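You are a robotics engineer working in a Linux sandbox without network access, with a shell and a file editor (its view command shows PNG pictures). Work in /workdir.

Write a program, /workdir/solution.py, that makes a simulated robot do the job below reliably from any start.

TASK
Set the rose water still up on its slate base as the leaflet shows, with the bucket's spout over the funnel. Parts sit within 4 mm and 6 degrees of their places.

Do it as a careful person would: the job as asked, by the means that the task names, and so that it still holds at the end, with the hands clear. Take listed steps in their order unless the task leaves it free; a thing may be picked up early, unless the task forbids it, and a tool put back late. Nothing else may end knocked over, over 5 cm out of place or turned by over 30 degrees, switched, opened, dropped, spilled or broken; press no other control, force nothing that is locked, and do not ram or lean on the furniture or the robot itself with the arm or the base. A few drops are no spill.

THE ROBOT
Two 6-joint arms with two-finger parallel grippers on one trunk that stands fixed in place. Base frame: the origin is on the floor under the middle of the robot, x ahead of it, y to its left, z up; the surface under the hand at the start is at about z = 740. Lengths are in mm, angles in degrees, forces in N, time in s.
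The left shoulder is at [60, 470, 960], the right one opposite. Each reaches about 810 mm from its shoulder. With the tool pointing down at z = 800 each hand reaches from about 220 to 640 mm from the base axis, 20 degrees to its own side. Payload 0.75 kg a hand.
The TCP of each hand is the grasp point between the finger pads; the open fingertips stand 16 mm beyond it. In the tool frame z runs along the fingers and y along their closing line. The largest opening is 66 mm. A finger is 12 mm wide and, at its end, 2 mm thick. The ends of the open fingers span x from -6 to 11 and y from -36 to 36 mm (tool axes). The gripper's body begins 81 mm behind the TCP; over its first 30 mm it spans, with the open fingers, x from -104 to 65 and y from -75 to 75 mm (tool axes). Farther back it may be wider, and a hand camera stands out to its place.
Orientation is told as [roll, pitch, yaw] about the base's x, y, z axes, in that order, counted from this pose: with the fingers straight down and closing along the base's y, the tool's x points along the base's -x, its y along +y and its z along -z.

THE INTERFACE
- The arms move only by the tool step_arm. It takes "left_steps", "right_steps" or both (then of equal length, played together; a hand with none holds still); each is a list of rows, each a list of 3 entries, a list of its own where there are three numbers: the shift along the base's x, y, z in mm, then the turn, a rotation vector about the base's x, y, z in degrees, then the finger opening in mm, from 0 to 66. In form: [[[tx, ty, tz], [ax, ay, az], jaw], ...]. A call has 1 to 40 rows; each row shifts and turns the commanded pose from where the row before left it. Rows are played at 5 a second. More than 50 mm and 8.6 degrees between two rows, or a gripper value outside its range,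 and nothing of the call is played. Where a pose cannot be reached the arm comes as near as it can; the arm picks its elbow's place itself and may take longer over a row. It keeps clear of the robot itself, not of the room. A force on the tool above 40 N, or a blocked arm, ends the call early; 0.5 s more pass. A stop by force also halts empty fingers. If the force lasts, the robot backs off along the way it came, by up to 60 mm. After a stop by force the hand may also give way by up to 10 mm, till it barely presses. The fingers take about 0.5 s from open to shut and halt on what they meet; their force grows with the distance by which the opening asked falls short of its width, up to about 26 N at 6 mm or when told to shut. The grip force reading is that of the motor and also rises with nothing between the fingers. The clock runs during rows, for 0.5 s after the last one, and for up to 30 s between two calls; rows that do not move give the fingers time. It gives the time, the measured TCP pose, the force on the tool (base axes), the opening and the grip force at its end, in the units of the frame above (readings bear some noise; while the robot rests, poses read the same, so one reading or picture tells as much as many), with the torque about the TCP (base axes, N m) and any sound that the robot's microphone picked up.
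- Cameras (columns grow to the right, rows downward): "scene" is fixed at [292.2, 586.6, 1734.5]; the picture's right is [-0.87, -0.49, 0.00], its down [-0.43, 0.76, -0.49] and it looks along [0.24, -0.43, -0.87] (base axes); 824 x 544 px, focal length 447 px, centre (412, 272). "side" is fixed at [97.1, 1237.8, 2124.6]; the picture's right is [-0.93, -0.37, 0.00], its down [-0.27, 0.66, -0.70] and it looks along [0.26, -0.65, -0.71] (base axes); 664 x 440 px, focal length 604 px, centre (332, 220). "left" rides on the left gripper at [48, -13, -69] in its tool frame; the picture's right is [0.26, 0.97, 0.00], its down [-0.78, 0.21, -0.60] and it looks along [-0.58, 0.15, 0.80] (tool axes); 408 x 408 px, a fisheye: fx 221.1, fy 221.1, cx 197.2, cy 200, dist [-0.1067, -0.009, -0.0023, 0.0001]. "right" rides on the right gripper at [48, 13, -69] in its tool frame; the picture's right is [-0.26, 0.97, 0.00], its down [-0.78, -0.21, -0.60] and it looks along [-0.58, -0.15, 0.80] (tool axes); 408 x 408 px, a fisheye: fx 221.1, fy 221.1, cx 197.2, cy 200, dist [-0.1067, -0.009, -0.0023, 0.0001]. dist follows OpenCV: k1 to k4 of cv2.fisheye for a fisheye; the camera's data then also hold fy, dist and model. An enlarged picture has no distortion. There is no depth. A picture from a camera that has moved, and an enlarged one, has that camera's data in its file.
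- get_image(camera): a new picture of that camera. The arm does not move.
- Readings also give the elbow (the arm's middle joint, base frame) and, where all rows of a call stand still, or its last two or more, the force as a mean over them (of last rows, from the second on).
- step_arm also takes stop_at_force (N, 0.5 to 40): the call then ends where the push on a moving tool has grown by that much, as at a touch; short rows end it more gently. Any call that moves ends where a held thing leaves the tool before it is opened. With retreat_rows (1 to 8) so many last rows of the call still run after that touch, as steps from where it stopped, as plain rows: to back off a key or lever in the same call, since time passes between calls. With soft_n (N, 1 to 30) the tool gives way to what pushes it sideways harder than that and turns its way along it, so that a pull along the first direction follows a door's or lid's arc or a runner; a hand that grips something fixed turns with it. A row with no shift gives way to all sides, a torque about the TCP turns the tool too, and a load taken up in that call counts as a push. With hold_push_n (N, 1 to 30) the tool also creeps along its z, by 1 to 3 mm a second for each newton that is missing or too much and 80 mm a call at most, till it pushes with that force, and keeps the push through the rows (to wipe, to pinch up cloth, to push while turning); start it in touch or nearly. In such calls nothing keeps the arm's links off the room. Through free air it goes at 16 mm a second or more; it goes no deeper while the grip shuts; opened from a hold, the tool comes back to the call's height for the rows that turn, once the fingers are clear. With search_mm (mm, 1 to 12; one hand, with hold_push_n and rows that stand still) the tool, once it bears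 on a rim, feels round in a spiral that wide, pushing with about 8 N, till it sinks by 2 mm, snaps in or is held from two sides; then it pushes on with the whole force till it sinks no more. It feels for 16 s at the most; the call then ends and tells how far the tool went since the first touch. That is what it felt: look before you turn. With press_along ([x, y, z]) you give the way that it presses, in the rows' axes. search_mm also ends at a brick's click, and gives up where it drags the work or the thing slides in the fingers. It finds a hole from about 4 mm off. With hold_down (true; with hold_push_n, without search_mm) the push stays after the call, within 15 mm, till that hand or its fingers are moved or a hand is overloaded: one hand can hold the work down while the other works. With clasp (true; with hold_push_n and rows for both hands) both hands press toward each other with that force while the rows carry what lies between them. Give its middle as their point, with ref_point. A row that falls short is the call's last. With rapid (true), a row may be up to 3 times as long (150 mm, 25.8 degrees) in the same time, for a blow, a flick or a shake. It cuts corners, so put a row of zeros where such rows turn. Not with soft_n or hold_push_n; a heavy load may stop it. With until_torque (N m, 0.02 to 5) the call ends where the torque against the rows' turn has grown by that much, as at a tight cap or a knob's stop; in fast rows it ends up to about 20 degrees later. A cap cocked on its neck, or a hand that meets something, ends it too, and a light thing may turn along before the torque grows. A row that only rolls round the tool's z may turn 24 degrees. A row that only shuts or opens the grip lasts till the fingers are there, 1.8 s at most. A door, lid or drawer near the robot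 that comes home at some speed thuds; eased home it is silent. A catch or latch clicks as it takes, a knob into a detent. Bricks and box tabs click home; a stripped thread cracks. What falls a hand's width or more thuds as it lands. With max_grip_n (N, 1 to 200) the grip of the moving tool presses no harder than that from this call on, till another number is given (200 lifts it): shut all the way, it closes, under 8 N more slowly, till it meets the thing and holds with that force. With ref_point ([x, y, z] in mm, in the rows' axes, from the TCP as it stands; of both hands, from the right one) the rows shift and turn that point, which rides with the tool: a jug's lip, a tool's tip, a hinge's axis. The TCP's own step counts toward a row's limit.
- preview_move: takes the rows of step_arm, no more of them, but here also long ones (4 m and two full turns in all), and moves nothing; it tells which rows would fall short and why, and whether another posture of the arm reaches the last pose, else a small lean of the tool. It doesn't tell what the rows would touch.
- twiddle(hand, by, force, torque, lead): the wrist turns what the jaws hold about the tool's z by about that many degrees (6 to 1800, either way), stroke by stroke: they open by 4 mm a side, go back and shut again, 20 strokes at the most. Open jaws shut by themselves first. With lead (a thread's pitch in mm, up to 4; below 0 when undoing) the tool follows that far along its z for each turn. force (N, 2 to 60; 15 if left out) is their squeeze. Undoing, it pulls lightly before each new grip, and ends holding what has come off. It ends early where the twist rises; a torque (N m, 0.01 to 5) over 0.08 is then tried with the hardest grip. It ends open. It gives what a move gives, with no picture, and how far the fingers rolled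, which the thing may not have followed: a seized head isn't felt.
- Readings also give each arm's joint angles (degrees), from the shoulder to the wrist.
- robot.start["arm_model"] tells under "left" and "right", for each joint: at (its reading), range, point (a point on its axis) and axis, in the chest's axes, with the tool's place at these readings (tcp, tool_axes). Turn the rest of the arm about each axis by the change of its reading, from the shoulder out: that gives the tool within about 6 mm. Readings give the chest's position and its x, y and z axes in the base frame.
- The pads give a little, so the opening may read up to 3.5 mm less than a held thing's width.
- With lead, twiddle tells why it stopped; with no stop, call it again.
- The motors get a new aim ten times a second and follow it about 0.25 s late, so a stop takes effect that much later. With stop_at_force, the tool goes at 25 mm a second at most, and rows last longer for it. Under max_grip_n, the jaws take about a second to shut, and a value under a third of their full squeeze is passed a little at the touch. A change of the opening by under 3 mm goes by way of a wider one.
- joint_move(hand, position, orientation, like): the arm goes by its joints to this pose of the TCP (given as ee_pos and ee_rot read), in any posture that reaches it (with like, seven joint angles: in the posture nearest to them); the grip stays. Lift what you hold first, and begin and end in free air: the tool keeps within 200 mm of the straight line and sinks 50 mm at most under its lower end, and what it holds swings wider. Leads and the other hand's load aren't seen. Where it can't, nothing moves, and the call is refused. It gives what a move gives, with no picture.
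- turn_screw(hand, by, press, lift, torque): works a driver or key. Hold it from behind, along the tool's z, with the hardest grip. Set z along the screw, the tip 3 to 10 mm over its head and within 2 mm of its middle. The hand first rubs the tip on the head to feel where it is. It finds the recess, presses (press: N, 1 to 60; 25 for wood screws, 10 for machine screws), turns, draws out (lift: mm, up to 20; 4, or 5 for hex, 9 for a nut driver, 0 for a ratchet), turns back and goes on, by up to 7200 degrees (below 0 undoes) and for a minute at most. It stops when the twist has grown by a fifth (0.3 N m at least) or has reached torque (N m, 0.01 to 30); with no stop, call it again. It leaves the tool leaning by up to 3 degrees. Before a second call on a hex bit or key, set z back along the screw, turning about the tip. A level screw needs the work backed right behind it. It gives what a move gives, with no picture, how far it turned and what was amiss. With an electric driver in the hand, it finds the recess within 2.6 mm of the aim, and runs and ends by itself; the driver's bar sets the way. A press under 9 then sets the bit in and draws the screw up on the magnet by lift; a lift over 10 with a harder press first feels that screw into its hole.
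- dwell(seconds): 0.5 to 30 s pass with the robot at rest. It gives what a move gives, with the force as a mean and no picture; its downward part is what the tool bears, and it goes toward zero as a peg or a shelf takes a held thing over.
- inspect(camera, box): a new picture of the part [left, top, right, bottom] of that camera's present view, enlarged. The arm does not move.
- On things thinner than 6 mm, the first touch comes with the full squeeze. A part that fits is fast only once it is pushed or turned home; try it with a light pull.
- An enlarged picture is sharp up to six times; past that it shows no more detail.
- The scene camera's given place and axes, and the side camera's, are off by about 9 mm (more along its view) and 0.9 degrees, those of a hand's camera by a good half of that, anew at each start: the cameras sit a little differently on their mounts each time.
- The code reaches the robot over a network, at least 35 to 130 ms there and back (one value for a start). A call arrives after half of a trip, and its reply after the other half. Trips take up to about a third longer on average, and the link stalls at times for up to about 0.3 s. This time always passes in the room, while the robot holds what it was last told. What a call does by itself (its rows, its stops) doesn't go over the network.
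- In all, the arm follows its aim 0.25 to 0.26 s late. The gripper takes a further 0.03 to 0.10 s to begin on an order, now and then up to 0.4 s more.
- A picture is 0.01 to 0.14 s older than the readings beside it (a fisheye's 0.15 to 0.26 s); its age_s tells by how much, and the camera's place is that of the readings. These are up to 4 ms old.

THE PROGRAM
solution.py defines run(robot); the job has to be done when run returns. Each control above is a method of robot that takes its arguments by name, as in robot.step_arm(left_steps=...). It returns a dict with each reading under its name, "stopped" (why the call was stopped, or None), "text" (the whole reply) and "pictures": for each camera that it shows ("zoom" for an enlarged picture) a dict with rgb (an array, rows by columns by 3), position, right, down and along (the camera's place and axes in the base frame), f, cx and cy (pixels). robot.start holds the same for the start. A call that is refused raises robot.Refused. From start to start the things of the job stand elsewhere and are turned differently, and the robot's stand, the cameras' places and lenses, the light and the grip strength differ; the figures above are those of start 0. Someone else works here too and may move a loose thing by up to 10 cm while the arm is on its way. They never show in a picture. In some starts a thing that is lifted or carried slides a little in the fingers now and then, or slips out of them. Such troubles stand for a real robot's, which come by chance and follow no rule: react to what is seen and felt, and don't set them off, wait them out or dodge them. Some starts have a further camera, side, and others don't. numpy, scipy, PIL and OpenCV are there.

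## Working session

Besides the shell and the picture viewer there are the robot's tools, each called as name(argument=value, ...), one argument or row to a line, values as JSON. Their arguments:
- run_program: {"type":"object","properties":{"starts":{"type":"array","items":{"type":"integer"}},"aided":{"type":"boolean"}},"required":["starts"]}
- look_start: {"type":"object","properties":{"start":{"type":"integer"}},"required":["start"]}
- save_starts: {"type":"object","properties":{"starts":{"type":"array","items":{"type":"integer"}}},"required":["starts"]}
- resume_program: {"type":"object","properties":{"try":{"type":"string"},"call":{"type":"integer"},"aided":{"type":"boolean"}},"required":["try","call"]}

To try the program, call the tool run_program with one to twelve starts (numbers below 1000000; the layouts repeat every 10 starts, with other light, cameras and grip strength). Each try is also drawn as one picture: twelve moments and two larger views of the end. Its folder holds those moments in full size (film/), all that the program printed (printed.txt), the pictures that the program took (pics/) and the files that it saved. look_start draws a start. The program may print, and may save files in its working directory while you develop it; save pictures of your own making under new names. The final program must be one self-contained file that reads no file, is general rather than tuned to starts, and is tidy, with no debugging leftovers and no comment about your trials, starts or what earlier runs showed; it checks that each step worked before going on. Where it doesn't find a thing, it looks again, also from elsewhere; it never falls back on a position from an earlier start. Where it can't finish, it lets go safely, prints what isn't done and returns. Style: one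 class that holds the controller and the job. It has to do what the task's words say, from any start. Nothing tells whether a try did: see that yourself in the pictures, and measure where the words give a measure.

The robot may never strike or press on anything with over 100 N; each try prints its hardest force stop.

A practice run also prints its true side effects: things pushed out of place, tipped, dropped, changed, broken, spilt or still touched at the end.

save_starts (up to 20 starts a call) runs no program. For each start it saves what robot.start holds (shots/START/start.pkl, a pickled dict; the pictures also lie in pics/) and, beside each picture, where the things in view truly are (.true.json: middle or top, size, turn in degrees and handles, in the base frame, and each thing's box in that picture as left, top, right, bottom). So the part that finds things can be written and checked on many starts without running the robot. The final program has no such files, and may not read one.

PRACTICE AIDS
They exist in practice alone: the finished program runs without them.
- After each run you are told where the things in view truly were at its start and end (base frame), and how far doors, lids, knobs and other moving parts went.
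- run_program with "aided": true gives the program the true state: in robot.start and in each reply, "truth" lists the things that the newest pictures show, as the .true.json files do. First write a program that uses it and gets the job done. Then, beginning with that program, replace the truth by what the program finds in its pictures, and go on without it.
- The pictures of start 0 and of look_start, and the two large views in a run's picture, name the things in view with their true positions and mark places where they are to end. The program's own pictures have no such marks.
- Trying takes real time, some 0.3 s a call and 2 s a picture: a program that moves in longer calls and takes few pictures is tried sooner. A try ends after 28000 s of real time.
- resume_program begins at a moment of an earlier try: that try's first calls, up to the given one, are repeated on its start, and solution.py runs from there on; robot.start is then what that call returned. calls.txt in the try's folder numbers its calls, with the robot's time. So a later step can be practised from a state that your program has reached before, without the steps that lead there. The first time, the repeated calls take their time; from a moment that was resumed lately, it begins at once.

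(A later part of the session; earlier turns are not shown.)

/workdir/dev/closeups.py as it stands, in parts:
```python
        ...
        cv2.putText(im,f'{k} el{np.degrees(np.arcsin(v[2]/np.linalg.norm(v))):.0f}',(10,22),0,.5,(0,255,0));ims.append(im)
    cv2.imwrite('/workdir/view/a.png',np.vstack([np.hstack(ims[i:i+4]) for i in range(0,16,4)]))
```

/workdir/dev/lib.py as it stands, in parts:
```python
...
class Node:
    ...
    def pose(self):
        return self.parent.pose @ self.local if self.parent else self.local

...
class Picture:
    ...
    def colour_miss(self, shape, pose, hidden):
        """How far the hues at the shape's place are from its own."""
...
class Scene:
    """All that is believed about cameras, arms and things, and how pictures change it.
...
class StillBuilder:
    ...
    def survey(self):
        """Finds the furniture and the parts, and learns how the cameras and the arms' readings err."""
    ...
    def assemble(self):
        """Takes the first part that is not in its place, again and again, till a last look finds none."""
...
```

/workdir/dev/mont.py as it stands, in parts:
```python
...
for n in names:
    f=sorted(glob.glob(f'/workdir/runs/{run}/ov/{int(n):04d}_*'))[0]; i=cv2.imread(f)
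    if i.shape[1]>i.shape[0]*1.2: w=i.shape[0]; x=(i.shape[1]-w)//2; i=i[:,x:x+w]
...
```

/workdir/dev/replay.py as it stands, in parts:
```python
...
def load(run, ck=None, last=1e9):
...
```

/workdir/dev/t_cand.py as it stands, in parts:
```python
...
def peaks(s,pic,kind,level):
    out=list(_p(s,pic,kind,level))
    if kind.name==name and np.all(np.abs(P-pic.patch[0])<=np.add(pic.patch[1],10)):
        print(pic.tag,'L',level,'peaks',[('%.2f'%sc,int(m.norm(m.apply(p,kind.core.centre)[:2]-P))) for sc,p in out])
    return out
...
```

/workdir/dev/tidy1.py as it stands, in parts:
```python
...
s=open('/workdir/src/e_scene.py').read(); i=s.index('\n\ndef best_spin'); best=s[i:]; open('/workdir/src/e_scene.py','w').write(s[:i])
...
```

```bash
cd /workdir; cat > dev/pm.py <<'E'
# pm.py RUN:n ... -> montage of overlays
import sys,glob,cv2,numpy as np
ims=[]
for a in sys.argv[1:]:
    run,n=a.split(':'); f=glob.glob(f'/workdir/runs/{run}/ov/{int(n):04d}_*')[0]
    im=cv2.imread(f); k=480/max(im.shape[:2]); im=cv2.resize(im,None,fx=k,fy=k); c=np.zeros((480,480,3),'u1'); c[:im.shape[0],:im.shape[1]]=im[:480,:480]
    cv2.putText(c,a[9:],(5,22),0,.7,(0,255,255),2); ims.append(c)
while len(ims)%4: ims.append(ims[0]*0)
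cv2.imwrite('/workdir/view/a.png',np.vstack([np.hstack(ims[i:i+4]) for i in range(0,len(ims),4)]))
E
A=023_start125; B=023_start131; python dev/pm.py $A:24 $A:224 $A:239 $A:241 $A:252 $A:263 023_start121:25 023_start121:42 $B:138 $B:162 $B:273 $B:280; sed -n 1,145p runs/$B/log.txt | grep -v "rows\|tilt [0-9]*/" | cut -c1-130 | sed -n 1,100p
```

```text
  10/  2 >> found cooler board L0 [ 499.2 -381.6  752.5] tilt 0 q0.61 -> True 0.61
  10/  2 >> found boiler board L0 [490.6 252.9 748.5] tilt 0 q0.86 -> True 0.86
  10/  2 >> found slate L0 [ 656.2 -102.4  757. ] tilt 0 q0.73 -> True 0.73
  10/  2 >> found leaflet L0 [813.3 262.8 870.7] tilt 0 q0.69 -> True 0.69
  16/  3   0006_scene  | slate + q0.69 s0.48 x6 d5.6 | cooler  + q0.59 s1.00 x3 d2.0
  17/  3   0007_scene  | slate + q0.73 s0.99 x4 d2.4 | boiler  + q0.80 s0.90 x1 d1.4 | cooler  + q0.50 s0.77 x1 d0.3
  17/  3   0008_scene  | boiler  + q0.80 s1.00 x0 d0.6
  18/  3   0009_scene  | slate + q0.77 s0.64 x0 d0.3 | cooler  + q0.57 s0.94 x2 d0.8
  19/  3   0010_scene  | slate + q0.71 s1.00 x3 d0.9 | boiler  + q0.93 s0.36 x1 d0.6 | cooler  + q0.68 s0.61 x2 d0.9 | leaflet + q
  28/  6   0011_scene  | boiler  + q0.81 s1.00 x0 d0.3 | leaflet + q0.74 s0.66 x1 d1.0
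  28/  6   0012_scene  | pillar + q0.81 s1.00 x3 d1.7
  28/  6 >> found pillar L0 [ 772.9 -387.2  808.1] tilt 0 q0.83 -> True 0.81
  29/  6   0013_scene  | pipe + q0.81 s1.00 x1 d0.3
  29/  6 >> found pipe L0 [ 415.4 -486.4  767.6] tilt 4 q0.77 -> True 0.81
  30/  6   0014_scene  | coil + q0.64 s1.00 x8 d0.9
  30/  6 >> found coil L0 [ 314.1 -367.7  786.6] tilt 0 q0.77 -> True 0.64
  31/  6   0015_scene  | bucket + q0.72 s1.00 x1 d0.3
  31/  6 >> found bucket L0 [ 520.6 -317.8  790.6] tilt 0 q0.67 -> True 0.72
  32/  6   0016_scene  | pot + q0.77 s1.00 x1 d0.8
  32/  6 >> found pot L0 [384.8  12.8 779.1] tilt 0 q0.71 -> True 0.77
  33/  6   0017_scene  | funnel + q0.81 s1.00 x1 d0.3
  33/  6 >> found funnel L0 [ 700.8 -303.5  761.6] tilt 1 q0.79 -> True 0.81
  34/  7   0018_scene  | bottle + q0.68 s1.00 x2 d1.2
  34/  7 >> found bottle L0 [ 407.  -351.6  795.2] tilt 1 q0.60 -> True 0.68
  35/  7   0019_scene  | stand + q0.56 s1.00 x1 d0.1
  35/  7 >> found stand L0 [357.1 446.7 768.1] tilt 0 q0.61 -> True 0.56
  36/  7   0020_scene  | basket + q0.55 s0.77 x3 d0.5
  36/  7 >> found basket L0 [438.2 248.2 780.2] tilt 7 q0.68 -> True 0.55
  37/  7   0021_scene  | burner + q0.66 s1.00 x1 d0.8
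  37/  7 >> found burner L0 [502.1  26.  752. ] tilt 0 q0.66 -> True 0.66
  38/  7   0022_scene  | sieve - q0.31 s1.00
  38/  7 >> found sieve L0 [679.9 356.4 760.3] tilt 21 q0.51 -> False 0.51
  43/  8   0023_scene  | sieve - q0.30 s1.00
  43/  8 >> found sieve L0 [680.2 356.2 760.3] tilt 21 q0.51 -> False 0.51
  50/ 10   0024_scene  | column + q0.58 s1.00 x1 d0.7
  50/ 10 >> found column L1 [495.4 470.1 768. ] tilt 93 q0.65 -> True 0.58
  51/ 10   0025_scene  | sieve - q0.35 s1.00
  51/ 10 >> found sieve L1 [680.9 355.1 753.9] tilt 149 q0.65 -> False 0.65
  52/ 10   0026_scene  | dome + q0.56 s1.00 x0 d0.1
  52/ 10 >> found dome L1 [687.3 360.3 764.5] tilt 121 q0.63 -> True 0.56
  57/ 11   0027_side  | slate + q0.73 s0.49 x5 d1.6 | cooler  + q0.70 s0.89 x1 d0.1 | bottle + q0.63 s1.00 x1 d0.2 | bucket + q0.7
  58/ 11   0028_side  | slate + q0.78 s0.99 x5 d0.6 | boiler  + q0.85 s0.91 x1 d0.3 | cooler  + q0.66 s0.65 x1 d0.2 | pot + q0.76 
  58/ 11   0029_side  | boiler  + q0.87 s0.98 x0 d0.2 | stand + q0.59 s1.00 x37 d1.2 | column + q0.66 s1.00 x5 d0.3 | basket + q0.
  59/ 11   0030_side  | slate + q0.81 s0.63 x1 d0.1 | cooler  + q0.68 s0.84 x0 d0.2 | funnel + q0.79 s1.00 x1 d0.0 | pillar + q0.8
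  59/ 11   0031_side  | slate + q0.74 s1.00 x5 d0.2 | boiler  + q0.94 s0.38 x1 d0.3 | cooler  + q0.72 s0.61 x1 d0.2 | leaflet + q0
  66/ 13   0032_side  | boiler  + q0.87 s0.94 x0 d0.1 | leaflet + q0.81 s0.62 x0 d0.3 | column + q0.62 s1.00 x5 d0.2 | dome + q0.7
  66/ 13   0033_side  | wick ho + q0.65 s1.00 x1 d0.7
  66/ 13 >> found wick holder L0 [351.2 292.2 762.9] tilt 9 q0.52 -> True 0.65
  74/ 14   0034_scene  | slate + q0.67 s0.48 x7 d0.2 | cooler  + q0.67 s0.87 x1 d0.1 | bottle + q0.61 s1.00 x2 d0.2 | bucket + q0.
  74/ 14   0035_scene  | slate + q0.73 s1.00 x5 d0.0 | boiler  + q0.80 s0.90 x0 d0.0 | cooler  + q0.61 s0.68 x1 d0.0 | burner + q0
  75/ 14   0036_scene  | boiler  + q0.79 s0.99 x0 d0.0 | stand + q0.58 s1.00 x10 d2.0 | column + q0.67 s1.00 x1 d0.1 | basket + q0
  75/ 14   0037_scene  | slate + q0.76 s0.62 x1 d0.2 | cooler  + q0.66 s0.81 x1 d0.1 | funnel + q0.77 s1.00 x1 d0.1 | pillar + q0.
  75/ 15   0038_scene  | slate + q0.72 s1.00 x4 d0.0 | boiler  + q0.94 s0.36 x0 d0.0 | cooler  + q0.69 s0.61 x1 d0.1 | leaflet + q
  83/ 17   0039_scene  | boiler  + q0.80 s1.00 x0 d0.0 | leaflet + q0.76 s0.64 x0 d0.4 | column + q0.67 s1.00 x2 d0.2 | dome + q0.
  83/ 18   0040_side  | slate + q0.70 s0.48 x4 d0.1 | cooler  + q0.68 s0.89 x1 d0.1 | bottle + q0.64 s1.00 x1 d0.1 | bucket + q0.6
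  84/ 18   0041_side  | slate + q0.77 s1.00 x4 d0.1 | boiler  + q0.84 s0.89 x0 d0.1 | cooler  + q0.66 s0.66 x0 d0.1 | pot + q0.74 
  85/ 18   0042_side  | boiler  + q0.87 s0.97 x0 d0.1 | stand + q0.59 s1.00 x1 d0.5 | column + q0.64 s1.00 x3 d0.1 | basket + q0.5
  86/ 18   0043_side  | slate + q0.81 s0.60 x0 d0.0 | cooler  + q0.69 s0.82 x0 d0.0 | funnel + q0.76 s1.00 x0 d0.0 | pillar + q0.8
  86/ 19   0044_side  | slate + q0.75 s1.00 x4 d0.1 | boiler  + q0.93 s0.37 x1 d0.1 | cooler  + q0.70 s0.61 x1 d0.1 | leaflet + q0
  89/ 21   0045_side  | boiler  + q0.85 s0.93 x0 d0.1 | leaflet + q0.76 s0.64 x0 d0.2 | column + q0.63 s1.00 x4 d0.1 | dome + q0.7
  89/ 21 >> ALIGN side
  93/ 21   0046_side  | slate + q0.73 s1.00 x0 d0.0 | boiler  + q0.86 s1.00 x0 d0.0 | cooler  + q0.73 s0.89 x0 d0.0 | leaflet + q0
  93/ 21   0047_side  | slate + q0.78 s1.00 x3 d0.0 | boiler  + q0.84 s0.89 x1 d0.0 | cooler  + q0.66 s0.66 x0 d0.0 | pot + q0.74 
  98/ 22   0048_side  | slate + q0.76 s1.00 x3 d0.0 | boiler  + q0.94 s0.37 x1 d0.0 | cooler  + q0.71 s0.61 x1 d0.0 | leaflet + q0
  99/ 22   0050_right  fingers q0.89 cam [ 52.2  11.9 -76.1]
 102/ 22   0051_right  | slate + q0.73 s0.27 x1 d1.9 | cooler  + q0.75 s0.51 x11 d2.2 | bottle + q0.51 s0.37 x5 d0.9 | funnel + q0
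 103/ 22   0054_right  fingers q0.84 cam [ 51.9  11.9 -75.7]
 106/ 22   0055_right  | slate + q0.71 s0.92 x3 d1.0 | boiler  + q0.82 s0.21 x14 d0.2 | cooler  + q0.64 s0.30 x2 d0.3 | leaflet + 
 107/ 23   0057_right  fingers q0.90 cam [ 52.   11.9 -76.1]
 112/ 23   0058_right  | slate + q0.65 s1.00 x3 d0.5 | boiler  + q0.76 s0.08 x8 d0.1 | cooler  + q0.66 s0.37 x5 d0.8 | leaflet + q
 112/ 23   0061_left  fingers q0.85 cam [ 46.3 -15.1 -66.4]
 113/ 23 ends pillar q0.75 other 0.61 
 116/ 23   0062_left  | slate + q0.74 s0.50 x6 d2.2 | boiler  + q0.95 s0.45 x3 d0.7 | cooler  ? q0.00 s0.00 | leaflet + q0.66 s0.6
 116/ 23   0065_left  fingers q0.90 cam [ 46.2 -15.  -66.4]
 119/ 23   0066_left  | slate + q0.81 s0.99 x5 d1.0 | boiler  + q0.94 s0.12 x1 d0.4 | cooler  + q0.84 s0.22 x5 d0.1 | leaflet + q0
 120/ 24   0068_left  fingers q0.82 cam [ 46.2 -15.1 -66.7]
 123/ 24   0069_left  | slate + q0.79 s0.97 x2 d0.3 | boiler  + q0.95 s0.14 x0 d0.1 | cooler  + q0.74 s0.41 x1 d0.1 | leaflet + q0
 124/ 25   0071_left  | slate + q0.73 s0.99 x1 d0.2 | boiler  + q0.93 s0.38 x1 d0.2 | leaflet + q0.76 s0.33 x1 d0.3 | basket + q0.
 124/ 25   0072_left  | sieve - q0.43 s1.00
 124/ 25 >> found sieve L2 [625.1  44.2 765.6] tilt 68 q0.63 -> False 0.63
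 131/ 26   0075_right  | slate + q0.64 s0.52 x1 d0.4 | cooler  + q0.67 s0.73 x1 d0.4 | bottle + q0.50 s1.00 x7 d0.6 | bucket + q0.
 131/ 26   0076_right  | sieve ? q0.30 s0.55
 131/ 26 >> found sieve L1 [ 339.4 -347.6  752.6] tilt 122 q0.42 -> False 0.42
 141/ 27   0079_left  | slate + q0.60 s0.81 x1 d0.1 | boiler  + q0.84 s0.56 x3 d0.2 | pot + q0.74 s1.00 x1 d0.1
 144/ 28   0081_left  | boiler  + q0.84 s0.98 x3 d0.1 | basket + q0.56 s0.59 x7 d3.4
 150/ 29   0083_left  | slate + q0.74 s0.90 x1 d0.0 | boiler  + q0.79 s1.00 x1 d0.1 | pot + q0.70 s1.00 x1 d0.1
 150/ 29 ends stand q0.44 other 0.40 
 151/ 29 ends column q0.61 other 0.46 
 158/ 30   0086_left  | boiler  + q0.82 s0.86 x0 d0.1 | stand + q0.44 s1.00 x0 d0.1 | column + q0.61 s1.00 x2 d0.1
 163/ 31   0089_right  | slate + q0.55 s0.97 x6 d0.4 | boiler  + q0.78 s0.84 x0 d0.0 | leaflet + q0.49 s0.47 x1 d0.1
 170/ 32   0091_right  | slate + q0.75 s0.22 x8 d0.1 | cooler  + q0.54 s0.74 x0 d0.0 | bottle + q0.56 s1.00 x2 d0.6 | bucket + q0.
 177/ 32   0094_left  | boiler  + q0.95 s0.35 x0 d0.0 | leaflet + q0.71 s0.62 x2 d0.2 | dome + q0.61 s1.00 x1 d0.0
 177/ 33 ends pillar q0.68 other 0.33 
 185/ 34   0097_right  | slate + q0.68 s0.80 x1 d0.0 | cooler  + q0.75 s0.48 x16 d0.1 | funnel + q0.52 s1.00 x2 d0.0 | pillar + q0
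 193/ 35   0100_left  | slate + q0.75 s0.60 x2 d0.1 | boiler  + q0.80 s0.43 x21 d0.1 | pot + q0.71 s1.00 x0 d0.0
 198/ 36   0103_right  | slate + q0.55 s1.00 x1 d0.0 | cooler  + q0.58 s0.76 x1 d0.0 | bottle + q0.46 s0.89 x1 d0.1 | bucket + q0.
 199/ 36 ends stand q0.56 other 0.41 
 199/ 36 ends column q0.64 other 0.36 
 201/ 37   0106_left  | boiler  + q0.85 s0.76 x1 d0.1 | leaflet + q0.65 s0.68 x1 d0.1 | stand + q0.56 s1.00 x0 d0.1 | column + q0.
 201/ 37   0107_left  | sieve + q0.41 s1.00 x10 d14.5
```

View /workdir/view/a.png

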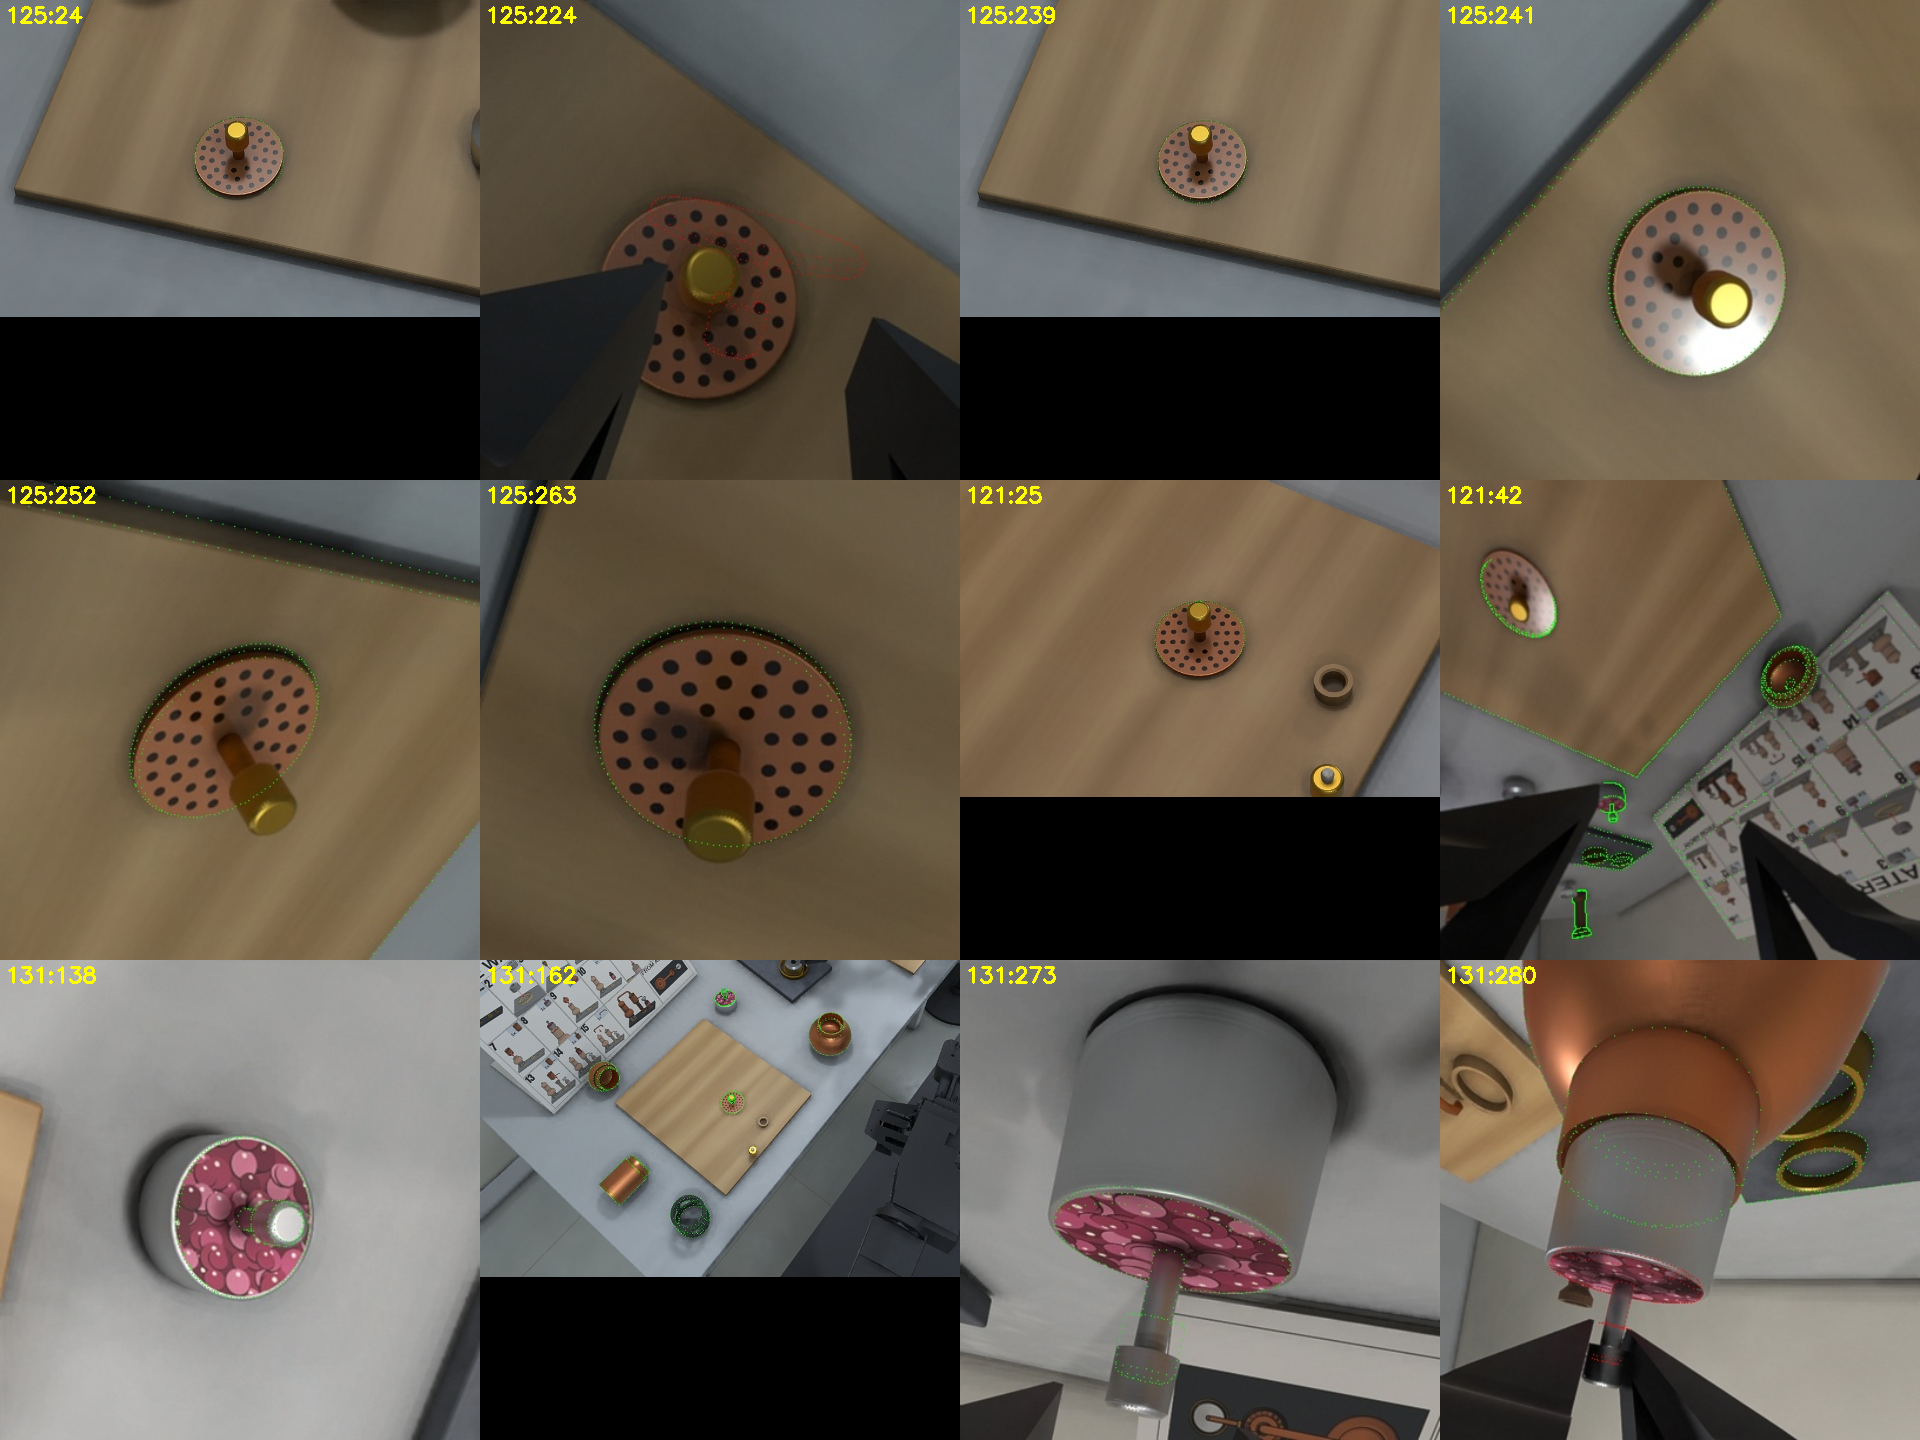

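```bash
cd /workdir; export OMP_NUM_THREADS=1 OPENBLAS_NUM_THREADS=1; cat dev/t_cand.py; cd dev; cat > t_sv.py <<'E'
# t_sv.py run last names : prints candidates of things during the survey
from replay import *
run,last,names=sys.argv[1],int(sys.argv[2]),sys.argv[3].split(',')
m,b,r=load(run,sys.argv[4] if len(sys.argv)>4 else None,last); np.set_printoptions(precision=0,suppress=True)
oc,op,on=m.Scene.candidates,m.Scene.peaks,m.fit_near; ON=[0]
def cand(s,pics,t,level):
    ON[0]=t if t.name in names else None
    if ON[0]: print('call',b.robot.n,t.name,'L',level,'peaks',sorted([(round(float(sc),2),p[:2,3].round().tolist()) for pic in pics for sc,p in s.peaks(pic,t.kind,level)],reverse=True)[:4])
    for c in oc(s,pics,t,level):
        if ON[0]: print('      worth %.2f'%c[0])
        yield c
    ON[0]=None
def near(pic,shape,g,cov,hid,*a):
    f=on(pic,shape,g,cov,hid,*a)
    if ON[0] and f.share:
        P=pic.camera.pose@f.pose; print('   fit',P[:3,3],'tilt %.0f q%.2f s%.2f miss %.3f'%(np.degrees(np.arccos(P[2,2])),f.quality,f.share,pic.colour_miss(ON[0].shape,f.pose,hid)))
    return f
m.Scene.candidates,m.fit_near=cand,near
try: b.assemble() if len(sys.argv)>4 else b.survey()
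except Diverged as e: print('div',e)
E
cat src/*.py > /dev/null 2>&1; python t_sv.py 023_start125 24 sieve | tail -32; echo; python t_sv.py 023_start131 12 sieve,basket; echo; python t_sv.py 023_start121 12 sieve
```

```text
# t_cand.py RUN lastcall part x y : prints peaks/fits for a part near its true place
from replay import *
m,b,r=load(sys.argv[1],None,int(sys.argv[2])); name=sys.argv[3]; P=np.array([float(sys.argv[4]),float(sys.argv[5])])
S=m.Scene; _p=S.peaks; _c=S.candidates; _n=m.fit_near; cur={}
def peaks(s,pic,kind,level):
    out=list(_p(s,pic,kind,level))
    if kind.name==name and np.all(np.abs(P-pic.patch[0])<=np.add(pic.patch[1],10)):
        print(pic.tag,'L',level,'peaks',[('%.2f'%sc,int(m.norm(m.apply(p,kind.core.centre)[:2]-P))) for sc,p in out])
    return out
def fit_near(pic,shape,guess,*a):
    f=_n(pic,shape,guess,*a)
    if shape is b.scene.things[name].kind.core:
        c=m.apply(pic.camera.pose@guess,shape.centre)
        if m.norm(c[:2]-P)<40 and f.share: print('    fit',pic.tag,c,'q%.2f s%.2f'%(f.quality,f.share),'tilt %.0f'%np.degrees(np.arccos((pic.camera.pose@f.pose)[2,2])),'hue %.3f'%pic.colour_miss(shape,f.pose,lambda p:p[:,2]<0))
    return f
S.peaks=peaks; m.fit_near=fit_near
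try: b.run()
except Diverged as e: print('diverged',e)
call 11 sieve L 0 peaks [(0.49, [476.0, 280.0]), (0.46, [371.0, 0.0]), (0.41, [576.0, 117.0]), (0.41, [537.0, -607.0])]
   fit [478. 278. 743.] tilt 1 q0.56 s0.32 miss 0.073
   fit [370.  -2. 738.] tilt 3 q0.54 s1.00 miss 0.132
   fit [ 536. -605.  741.] tilt 4 q0.40 s1.00 miss 0.101
   fit [575. 117. 749.] tilt 11 q0.39 s1.00 miss 0.168
call 23 sieve L 0 peaks [(0.53, [479.0, 277.0]), (0.34, [479.0, -102.0]), (0.33, [624.0, -652.0]), (0.27, [552.0, -96.0])]
   fit [480. 275. 743.] tilt 1 q0.56 s0.32 miss 0.073
call 23 sieve L 1 peaks [(0.52, [475.0, 290.0]), (0.37, [471.0, 290.0]), (0.31, [475.0, -83.0]), (0.3, [481.0, -92.0])]
   fit [477. 285. 760.] tilt 115 q0.56 s0.77 miss 0.085
      worth 1.22
   fit [477. 286. 760.] tilt 136 q0.37 s1.00 miss 0.092
div (25, 'inspect')

call 11 sieve L 0 peaks [(0.51, [449.0, 241.0]), (0.46, [636.0, 60.0]), (0.39, [681.0, 355.0]), (0.38, [732.0, -340.0])]
   fit [453. 239. 746.] tilt 12 q0.51 s0.33 miss 0.052
   fit [636.  60. 737.] tilt 7 q0.44 s1.00 miss 0.121
   fit [686. 353. 734.] tilt 18 q0.47 s1.00 miss 0.004
      worth 1.35
   fit [ 730. -339.  741.] tilt 2 q0.51 s1.00 miss 0.212
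call 11 basket L 0 peaks [(0.46, [618.0, 75.0]), (0.38, [440.0, 250.0]), (0.36, [705.0, -310.0]), (0.34, [368.0, 445.0])]
   fit [621.  71. 734.] tilt 2 q0.55 s1.00 miss 0.026
      worth 1.95
   fit [444. 245. 741.] tilt 7 q0.68 s0.78 miss 0.063
      worth 2.19
   fit [ 702. -309.  742.] tilt 5 q0.38 s1.00 miss 0.059
      worth 0.75
   fit [368. 446. 736.] tilt 6 q0.16 s1.00 miss 0.064
div (13, 'inspect')

call 11 sieve L 0 peaks [(0.52, [446.0, 241.0]), (0.46, [633.0, 51.0]), (0.42, [425.0, -430.0]), (0.38, [702.0, -310.0])]
   fit [446. 239. 746.] tilt 1 q0.55 s0.43 miss 0.015
   fit [636.  45. 731.] tilt 0 q0.53 s1.00 miss 0.104
   fit [ 423. -430.  748.] tilt 5 q0.42 s1.00 miss 0.083
      worth 0.72
   fit [ 702. -309.  741.] tilt 1 q0.28 s1.00 miss 0.187
div (13, 'inspect')
```

```bash
cd /workdir; cat dev/lg.sh; W=150 dev/lg.sh 023_start121 'CHECKPOINT bottle ' 'CHECKPOINT pillar' | grep -v "_scene\|_side\|_right  |\|ends " | cut -c1-140 | head -120
```

```text
#!/bin/bash
# lg.sh run from to  (patterns)
sed -n "/$2/,/${3:-ZZZZ}/p" /workdir/runs/$1/log.txt | sed 's/  */ /g; s/\[ /[/g; s/ \]/]/g; s/ rows / r/; s/<run_path>.Trouble: //; s/^ *\([0-9]*\)\/ *[0-9]*/\1/' | cut -c1-${W:-200}
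491 >> CHECKPOINT bottle call 343
493 planned bottle ('bottle', None)
493 >> PICK bottle right width 17.6 tilt 60 cost 3.0 at [405.2 -361.9 795.1] q [39.1 41.2 92.6 -39.8 93.2 147.8]
496 #345 r r40 pos [434. -313.3 885.8] F [3.9 3.8 -1.2] w 29.9 
497 #346 r r12 pos [410.3 -337.8 879.] F [3.1 4.1 -2.1] w 29.9 
499 #348 r r6 pos [409.6 -341.3 868.4] F [0.1 -0.4 2.3] w 29.9 
500 0347_right | bottle + q0.72 s0.87 x3 d0.2 | cooler + q0.82 s0.11 x0 d0.0 | coil + q0.68 s0.31 x6 d0.4
501 #350 r r7 pos [408.6 -347.8 849.1] F [0.6 0.8 1.4] w 29.9 
502 #351 r r7 pos [408.8 -351.9 837.1] F [0. 0.9 1.9] w 29.9 
504 #352 r r8 pos [408.6 -353.4 838.5] F [1.4 3.2 6.7] w 17.5 
506 #353 r r10 pos [408.8 -353.4 869.] F [1.5 1.6 -3.5] w 17.5 
507 0349_right | bottle + q0.71 s0.89 x1 d0.2 | cooler + q0.89 s0.08 x1 d0.0 | coil + q0.64 s0.40 x7 d0.7
507 0354_right | bottle + q0.71 s0.94 x0 d0.2
507 >> in hand: shift [2. 0. -1.4] turn [0.3 0.7 -0.2] width 17.5
516 #355 r r40 pos [687.2 -131. 1153.5] F [-3.1 -2.4 -1.] w 17.5 
519 #356 r r17 pos [747. -118.3 885.5] F [-10.8 -5.2 -0.4] w 17.5 
520 0357_right | bottle + q0.69 s0.93 x0 d0.1 | slate ? q0.97 s0.03
520 >> wanted 35.0 aside 2.4 height 32.4 lean 0.8 seen [True, None]
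522 >> wanted 35.0 aside 2.4 height 32.2 lean 1.0 seen [True, True]
523 >> wanted 35.0 aside 2.5 height 32.0 lean 1.0 seen [True, True]
524 #360 r r8 pos [745.2 -117.4 864.1] F [2.1 0.8 0.] w 17.5 
525 0361_right | bottle + q0.68 s0.91 x0 d0.0 | slate ? q0.93 s0.05
525 >> wanted 15.0 aside 2.7 height 10.6 lean 0.7 seen [True, None]
526 >> wanted 15.0 aside 2.7 height 10.4 lean 0.7 seen [True, True]
527 >> wanted 15.0 aside 2.7 height 10.4 lean 0.7 seen [True, True]
529 #364 r r6 pos [746.9 -116.5 869.2] F [-3.5 -3.4 1.] w 17.5 
530 0365_right | bottle + q0.69 s0.90 x0 d0.0 | slate ? q0.93 s0.05
530 >> wanted 15.0 aside 0.4 height 15.6 lean 0.3 seen [True, None]
531 >> wanted 15.0 aside 0.2 height 15.5 lean 0.3 seen [True, True]
532 >> wanted 15.0 aside 0.1 height 15.6 lean 0.3 seen [True, True]
534 #368 r r7 pos [746.4 -116.8 857.2] F [-1. -2.6 1.8] w 17.5 
535 0369_right | bottle + q0.68 s0.89 x1 d0.0 | slate + q0.86 s0.06 x5 d0.1
535 >> wanted 3.0 aside 0.5 height 3.9 lean 0.3 seen [True, True]
537 #370 r r6 pos [747.8 -115.6 862.] F [-5.4 -5.5 3.2] w 17.5 
538 0371_right | bottle + q0.68 s0.90 x1 d0.0 | slate + q0.90 s0.06 x6 d0.0
538 >> wanted -2.0 aside 2.2 height 8.9 lean 0.8 seen [True, True]
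540 #372 r r8 pos [749. -114.8 862.6] F [2.3 2. 6.8] w 17.5 
541 0373_right | bottle + q0.68 s0.89 x12 d0.1 | slate ? q0.87 s0.05
541 >> wanted -7.0 aside 6.2 height 9.7 lean 2.2 seen [True, None]
543 #374 r r6 pos [746.5 -115.7 872.3] F [-1.4 -0.8 -4.] w 17.5 
544 0375_right | bottle + q0.69 s0.89 x19 d0.0 | slate ? q0.90 s0.04
544 >> wanted 15.0 aside 0.7 height 19.2 lean 0.5 seen [True, None]
545 >> wanted 15.0 aside 0.5 height 19.3 lean 0.5 seen [True, True]
546 >> wanted 15.0 aside 0.5 height 19.4 lean 0.4 seen [True, True]
547 #378 r r5 pos [746.9 -117.7 865.] F [-7.7 -5.9 1.3] w 17.5 
548 0379_right | bottle + q0.69 s0.90 x17 d0.0 | slate ? q0.90 s0.06
548 >> wanted 15.0 aside 1.6 height 12.1 lean 0.3 seen [True, None]
549 >> wanted 15.0 aside 1.8 height 12.0 lean 0.3 seen [True, True]
550 >> wanted 15.0 aside 1.9 height 12.1 lean 0.4 seen [True, True]
551 #382 r r5 pos [747.7 -115.9 871.8] F [-5.6 -4.9 1.] w 17.5 
552 0383_right | bottle + q0.69 s0.89 x15 d0.0 | slate ? q0.91 s0.04
552 >> wanted 15.0 aside 1.1 height 18.9 lean 0.3 seen [True, None]
553 >> wanted 15.0 aside 0.9 height 18.9 lean 0.2 seen [True, True]
555 >> wanted 15.0 aside 0.8 height 18.9 lean 0.1 seen [True, True]
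556 #386 r r8 pos [748.9 -115.3 870.6] F [-1.7 -1.6 3.6] w 17.5 
557 0387_right | bottle + q0.69 s0.90 x13 d0.0 | slate ? q0.87 s0.04
557 >> wanted 3.0 aside 4.6 height 17.9 lean 1.6 seen [True, None]
558 #388 r r5 pos [746.7 -116.5 866.5] F [-4.8 -3.6 0.3] w 17.5 
559 0389_right | bottle + q0.68 s0.89 x11 d0.0 | slate ? q0.90 s0.05
559 >> wanted 15.0 aside 0.3 height 13.6 lean 0.1 seen [True, None]
561 >> wanted 15.0 aside 0.5 height 13.5 lean 0.0 seen [True, True]
562 >> wanted 15.0 aside 0.6 height 13.6 lean 0.1 seen [True, True]
564 #392 r r7 pos [748.2 -116.2 868.2] F [-0.7 0. 2.5] w 17.5 
565 0393_right | bottle + q0.70 s0.90 x8 d0.0 | slate ? q0.90 s0.05
565 >> wanted 3.0 aside 3.1 height 15.4 lean 1.1 seen [True, None]
566 #394 r r5 pos [748.1 -115.3 875.] F [2.3 2.4 -1.4] w 17.5 
566 0395_right | bottle + q0.67 s0.89 x7 d0.0 | slate ? q0.90 s0.04
566 >> wanted 15.0 aside 2.7 height 22.1 lean 0.8 seen [True, None]
570 >> wanted 15.0 aside 2.5 height 22.0 lean 0.7 seen [True, True]
571 >> wanted 15.0 aside 2.5 height 21.9 lean 0.6 seen [True, True]
573 #398 r r6 pos [747.7 -116.2 877.1] F [-10.6 -8.6 3.7] w 17.5 
574 0399_right | bottle + q0.68 s0.89 x6 d0.0 | slate ? q0.92 s0.04
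574 >> wanted 15.0 aside 1.6 height 24.1 lean 0.5 seen [True, None]
575 >> wanted 15.0 aside 1.4 height 24.2 lean 0.4 seen [True, True]
576 >> wanted 15.0 aside 1.4 height 24.2 lean 0.4 seen [True, True]
577 #402 r r6 pos [745.8 -116.2 867.6] F [-4.9 -5.2 3.] w 17.5 
578 0403_right | bottle + q0.69 s0.89 x5 d0.0 | slate ? q0.90 s0.05
578 >> wanted 15.0 aside 0.9 height 14.7 lean 0.1 seen [True, None]
579 >> wanted 15.0 aside 1.0 height 14.7 lean 0.1 seen [True, True]
580 >> wanted 15.0 aside 1.1 height 14.7 lean 0.2 seen [True, True]
581 #406 r r7 pos [746.2 -116.2 868.8] F [-3.7 -4.6 3.7] w 17.5 
582 0407_right | bottle + q0.69 s0.90 x4 d0.0 | slate ? q0.89 s0.05
582 >> wanted 3.0 aside 0.6 height 16.0 lean 0.2 seen [True, None]
583 #408 r r5 pos [744.4 -115.5 866.2] F [3.3 2.2 -1.4] w 17.5 
584 0409_right | bottle + q0.69 s0.86 x4 d0.0 | slate ? q0.92 s0.05
584 >> wanted 15.0 aside 3.2 height 13.3 lean 0.8 seen [True, None]
586 >> wanted 15.0 aside 3.4 height 13.1 lean 0.8 seen [True, True]
586 >> wanted 15.0 aside 3.5 height 13.1 lean 0.9 seen [True, True]
588 #412 r r5 pos [744.9 -116. 866.4] F [-2.7 -3.1 1.1] w 17.5 
588 0413_right | bottle + q0.70 s0.90 x3 d0.0 | slate ? q0.89 s0.05
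588 >> wanted 15.0 aside 2.6 height 13.4 lean 0.8 seen [True, None]
589 >> wanted 15.0 aside 2.6 height 13.3 lean 0.8 seen [True, True]
590 >> wanted 15.0 aside 2.6 height 13.3 lean 0.8 seen [True, True]
592 #416 r r5 pos [746. -116.6 871.2] F [-7.4 -6.6 2.1] w 17.5 
593 0417_right | bottle + q0.68 s0.89 x3 d0.0 | slate ? q0.91 s0.05
593 >> wanted 15.0 aside 1.4 height 18.1 lean 0.4 seen [True, None]
594 >> wanted 15.0 aside 1.6 height 18.1 lean 0.4 seen [True, True]
595 >> wanted 15.0 aside 1.6 height 18.2 lean 0.4 seen [True, True]
596 #420 r r7 pos [747.1 -115.2 869.9] F [-0.1 0.2 1.9] w 17.5 
597 0421_right | bottle + q0.67 s0.89 x2 d0.0 | slate ? q0.91 s0.04
597 >> wanted 3.0 aside 3.0 height 17.0 lean 1.3 seen [True, None]
599 #422 r r5 pos [745.7 -115.9 871.7] F [-6.7 -5. 1.6] w 17.5 
600 0423_right | bottle + q0.69 s0.90 x2 d0.0 | slate ? q0.91 s0.05
600 >> wanted 15.0 aside 0.6 height 18.7 lean 0.1 seen [True, None]
601 >> wanted 15.0 aside 0.6 height 18.7 lean 0.1 seen [True, True]
602 >> wanted 15.0 aside 0.6 height 18.7 lean 0.1 seen [True, True]
604 #426 r r8 pos [746.2 -116.4 867.1] F [0.3 -0.3 1.1] w 17.5 
605 0427_right | bottle + q0.68 s0.90 x1 d0.0 | slate ? q0.90 s0.05
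605 >> wanted 3.0 aside 1.6 height 14.3 lean 1.0 seen [True, None]
606 #428 r r6 pos [744.6 -116.3 865.9] F [-7.9 -4.6 1.7] w 17.5 
607 0429_right | bottle + q0.68 s0.87 x2 d0.0 | slate ? q0.92 s0.05
607 >> wanted 15.0 aside 1.8 height 13.0 lean 0.2 seen [True, None]
608 >> wanted 15.0 aside 1.9 height 13.1 lean 0.2 seen [True, True]
609 >> wanted 15.0 aside 2.0 height 13.2 lean 0.2 seen [True, True]
611 #432 r r5 pos [746. -116.9 873.8] F [-9.4 -9. 2.6] w 17.5 
612 0433_right | bottle + q0.68 s0.90 x1 d0.0 | slate ? q0.93 s0.04
612 >> wanted 15.0 aside 1.3 height 21.1 lean 0.2 seen [True, None]
613 >> wanted 15.0 aside 1.3 height 21.2 lean 0.2 seen [True, True]
614 >> wanted 15.0 aside 1.3 height 21.2 lean 0.2 seen [True, True]
615 #436 r r6 pos [745.5 -116.4 874.1] F [-4.1 -2.9 3.4] w 17.5 
```

```bash
cd /workdir; W=130 dev/lg.sh 023_start123 'PICK sieve' 'TROUBLE' | head -16; echo; W=130 dev/lg.sh 023_start125 'PICK wick' 'CHECKPOINT wick3' | grep -v "_scene\|_side\|ends " | head -36
```

```text
238 >> PICK sieve left width 12 tilt 30 cost 1.2 at [379.6 -39.3 753.5] q [-57. 46.6 78.9 0.6 25.2 -8.4]
240 #158 l r16 pos [359. 2.9 858.7] F [3.4 -4.2 -0.8] w 27.7 
242 #160 l r12 pos [378.8 -20.5 803.] F [-3.8 4.2 0.3] w 27.7 
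243 0159_left | sieve + q0.74 s1.00 x1 d0.1
244 #162 l r7 pos [383.9 -28.2 785.3] F [-3.3 2.9 1.4] w 27.7 
244 #163 l r7 pos [387.3 -33.6 773.9] F [-3.2 4.8 0.9] w 27.7 
245 #164 l r8 pos [387.9 -34.5 774.5] F [-4.5 5.6 0.7] w 0.2 
245 0161_left | sieve + q0.79 s1.00 x1 d0.1
245 >> TROUBLE the fingers did not close squarely on the sieve
264 >> PICK sieve right width 12 tilt 30 cost 1.2 at [339.4 15. 753.6] q [61.9 40.2 92. -24. 21.9 40.2]
266 #186 r r19 pos [311.5 -28.9 856.4] F [-2.2 -2.9 1.7] w 28.0 
268 #188 r r12 pos [334.4 -6.3 803.3] F [-1.9 -5.4 2.1] w 28.0 
268 0187_right | sieve + q0.77 s1.00 x1 d0.0
269 #190 r r7 pos [342. -1.3 784.7] F [-2.5 -3.4 2.7] w 28.0 
270 #191 r r7 pos [344.8 4. 774.9] F [-2.3 -4.1 1.8] w 28.0 
271 #192 r r8 pos [346.6 4.8 774.4] F [-1.1 -2.3 1.5] w 10.6 

157 >> PICK wick holder left width 16 tilt -60 cost 2.4 at [356.6 362.6 748.1] q [-34.5 18.6 143. 82.5 21.2 -136.1]
160 #89 l r31 pos [306.7 345.3 847.7] F [2. -1.7 -0.3] w 31.7 
162 #91 l r12 pos [330.8 354.4 790.1] F [-3.2 1. 2.2] w 31.7 
163 0090_left | wick ho + q0.63 s1.00 x17 d0.1
164 #93 l r9 pos [340.9 358. 769.8] F [-2. 1.7 2.2] w 31.7 
164 #94 l r7 pos [344.9 359.6 760.1] F [-9.6 2.2 11.9] w 30.7 
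166 #95 l r8 pos [347.9 358.6 760.2] F [-1.8 -0.4 2.3] w 14.7 
167 #96 l r9 pos [347.8 358.4 791.3] F [2.2 -1. -2.6] w 14.7 
168 0092_left | wick ho + q0.68 s1.00 x9 d0.2
168 0097_left | wick ho + q0.72 s0.74 x5 d1.8
168 >> in hand: shift [-1.4 0.1 1.1] turn [-1. -1.6 -1.3] width 14.7
168 >> TROUBLE the wick holder cannot be put in as it lies in the hand
168 >> TROUBLE the wick holder cannot be set down as it lies in the hand
168 >> TROUBLE the wick holder cannot be set down as it lies in the hand
168 >> TROUBLE the wick holder cannot be set down as it lies in the hand
168 >> TROUBLE the wick holder cannot be set down as it lies in the hand
168 >> TROUBLE the wick holder cannot be set down as it lies in the hand
168 >> TROUBLE the wick holder cannot be set down as it lies in the hand
168 >> TROUBLE the wick holder cannot be set down as it lies in the hand
168 >> TROUBLE the wick holder cannot be set down as it lies in the hand
168 >> TROUBLE the wick holder cannot be set down as it lies in the hand
168 >> TROUBLE the wick holder cannot be set down as it lies in the hand
168 >> TROUBLE the wick holder cannot be set down as it lies in the hand
168 >> TROUBLE the wick holder cannot be set down as it lies in the hand
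168 >> TROUBLE the wick holder cannot be set down as it lies in the hand
168 >> TROUBLE the wick holder cannot be set down as it lies in the hand
169 #98 l r5 pos [346.3 358.3 784.7] F [-0.3 -0.8 0.9] w 14.7 
172 #100 l r8 pos [346.2 359.8 766.9] F [-0.2 -1.3 1.3] w 14.7 
172 0099_left | wick ho + q0.73 s0.75 x1 d0.3
173 #102 l r6 pos [344.1 359.8 760.1] F [-2.7 1.7 4.2] w 14.7 
175 #103 l r6 pos [343.7 361. 760.1] F [-6.7 3.9 10.5] w 30.6 
176 #104 l r10 pos [323.5 351.9 799.3] F [1.3 -2.2 -1.3] w 31.6 
176 0101_left | wick ho + q0.75 s0.73 x1 d0.2
179 #106 l r32 pos [111.6 216.7 1037.8] F [-0.5 -0.7 -1.2] w 31.6 
180 0105_left | wick ho + q0.67 s1.00 x2 d1.7
181 >> STILL burn 0.7/0.1/0.2
```

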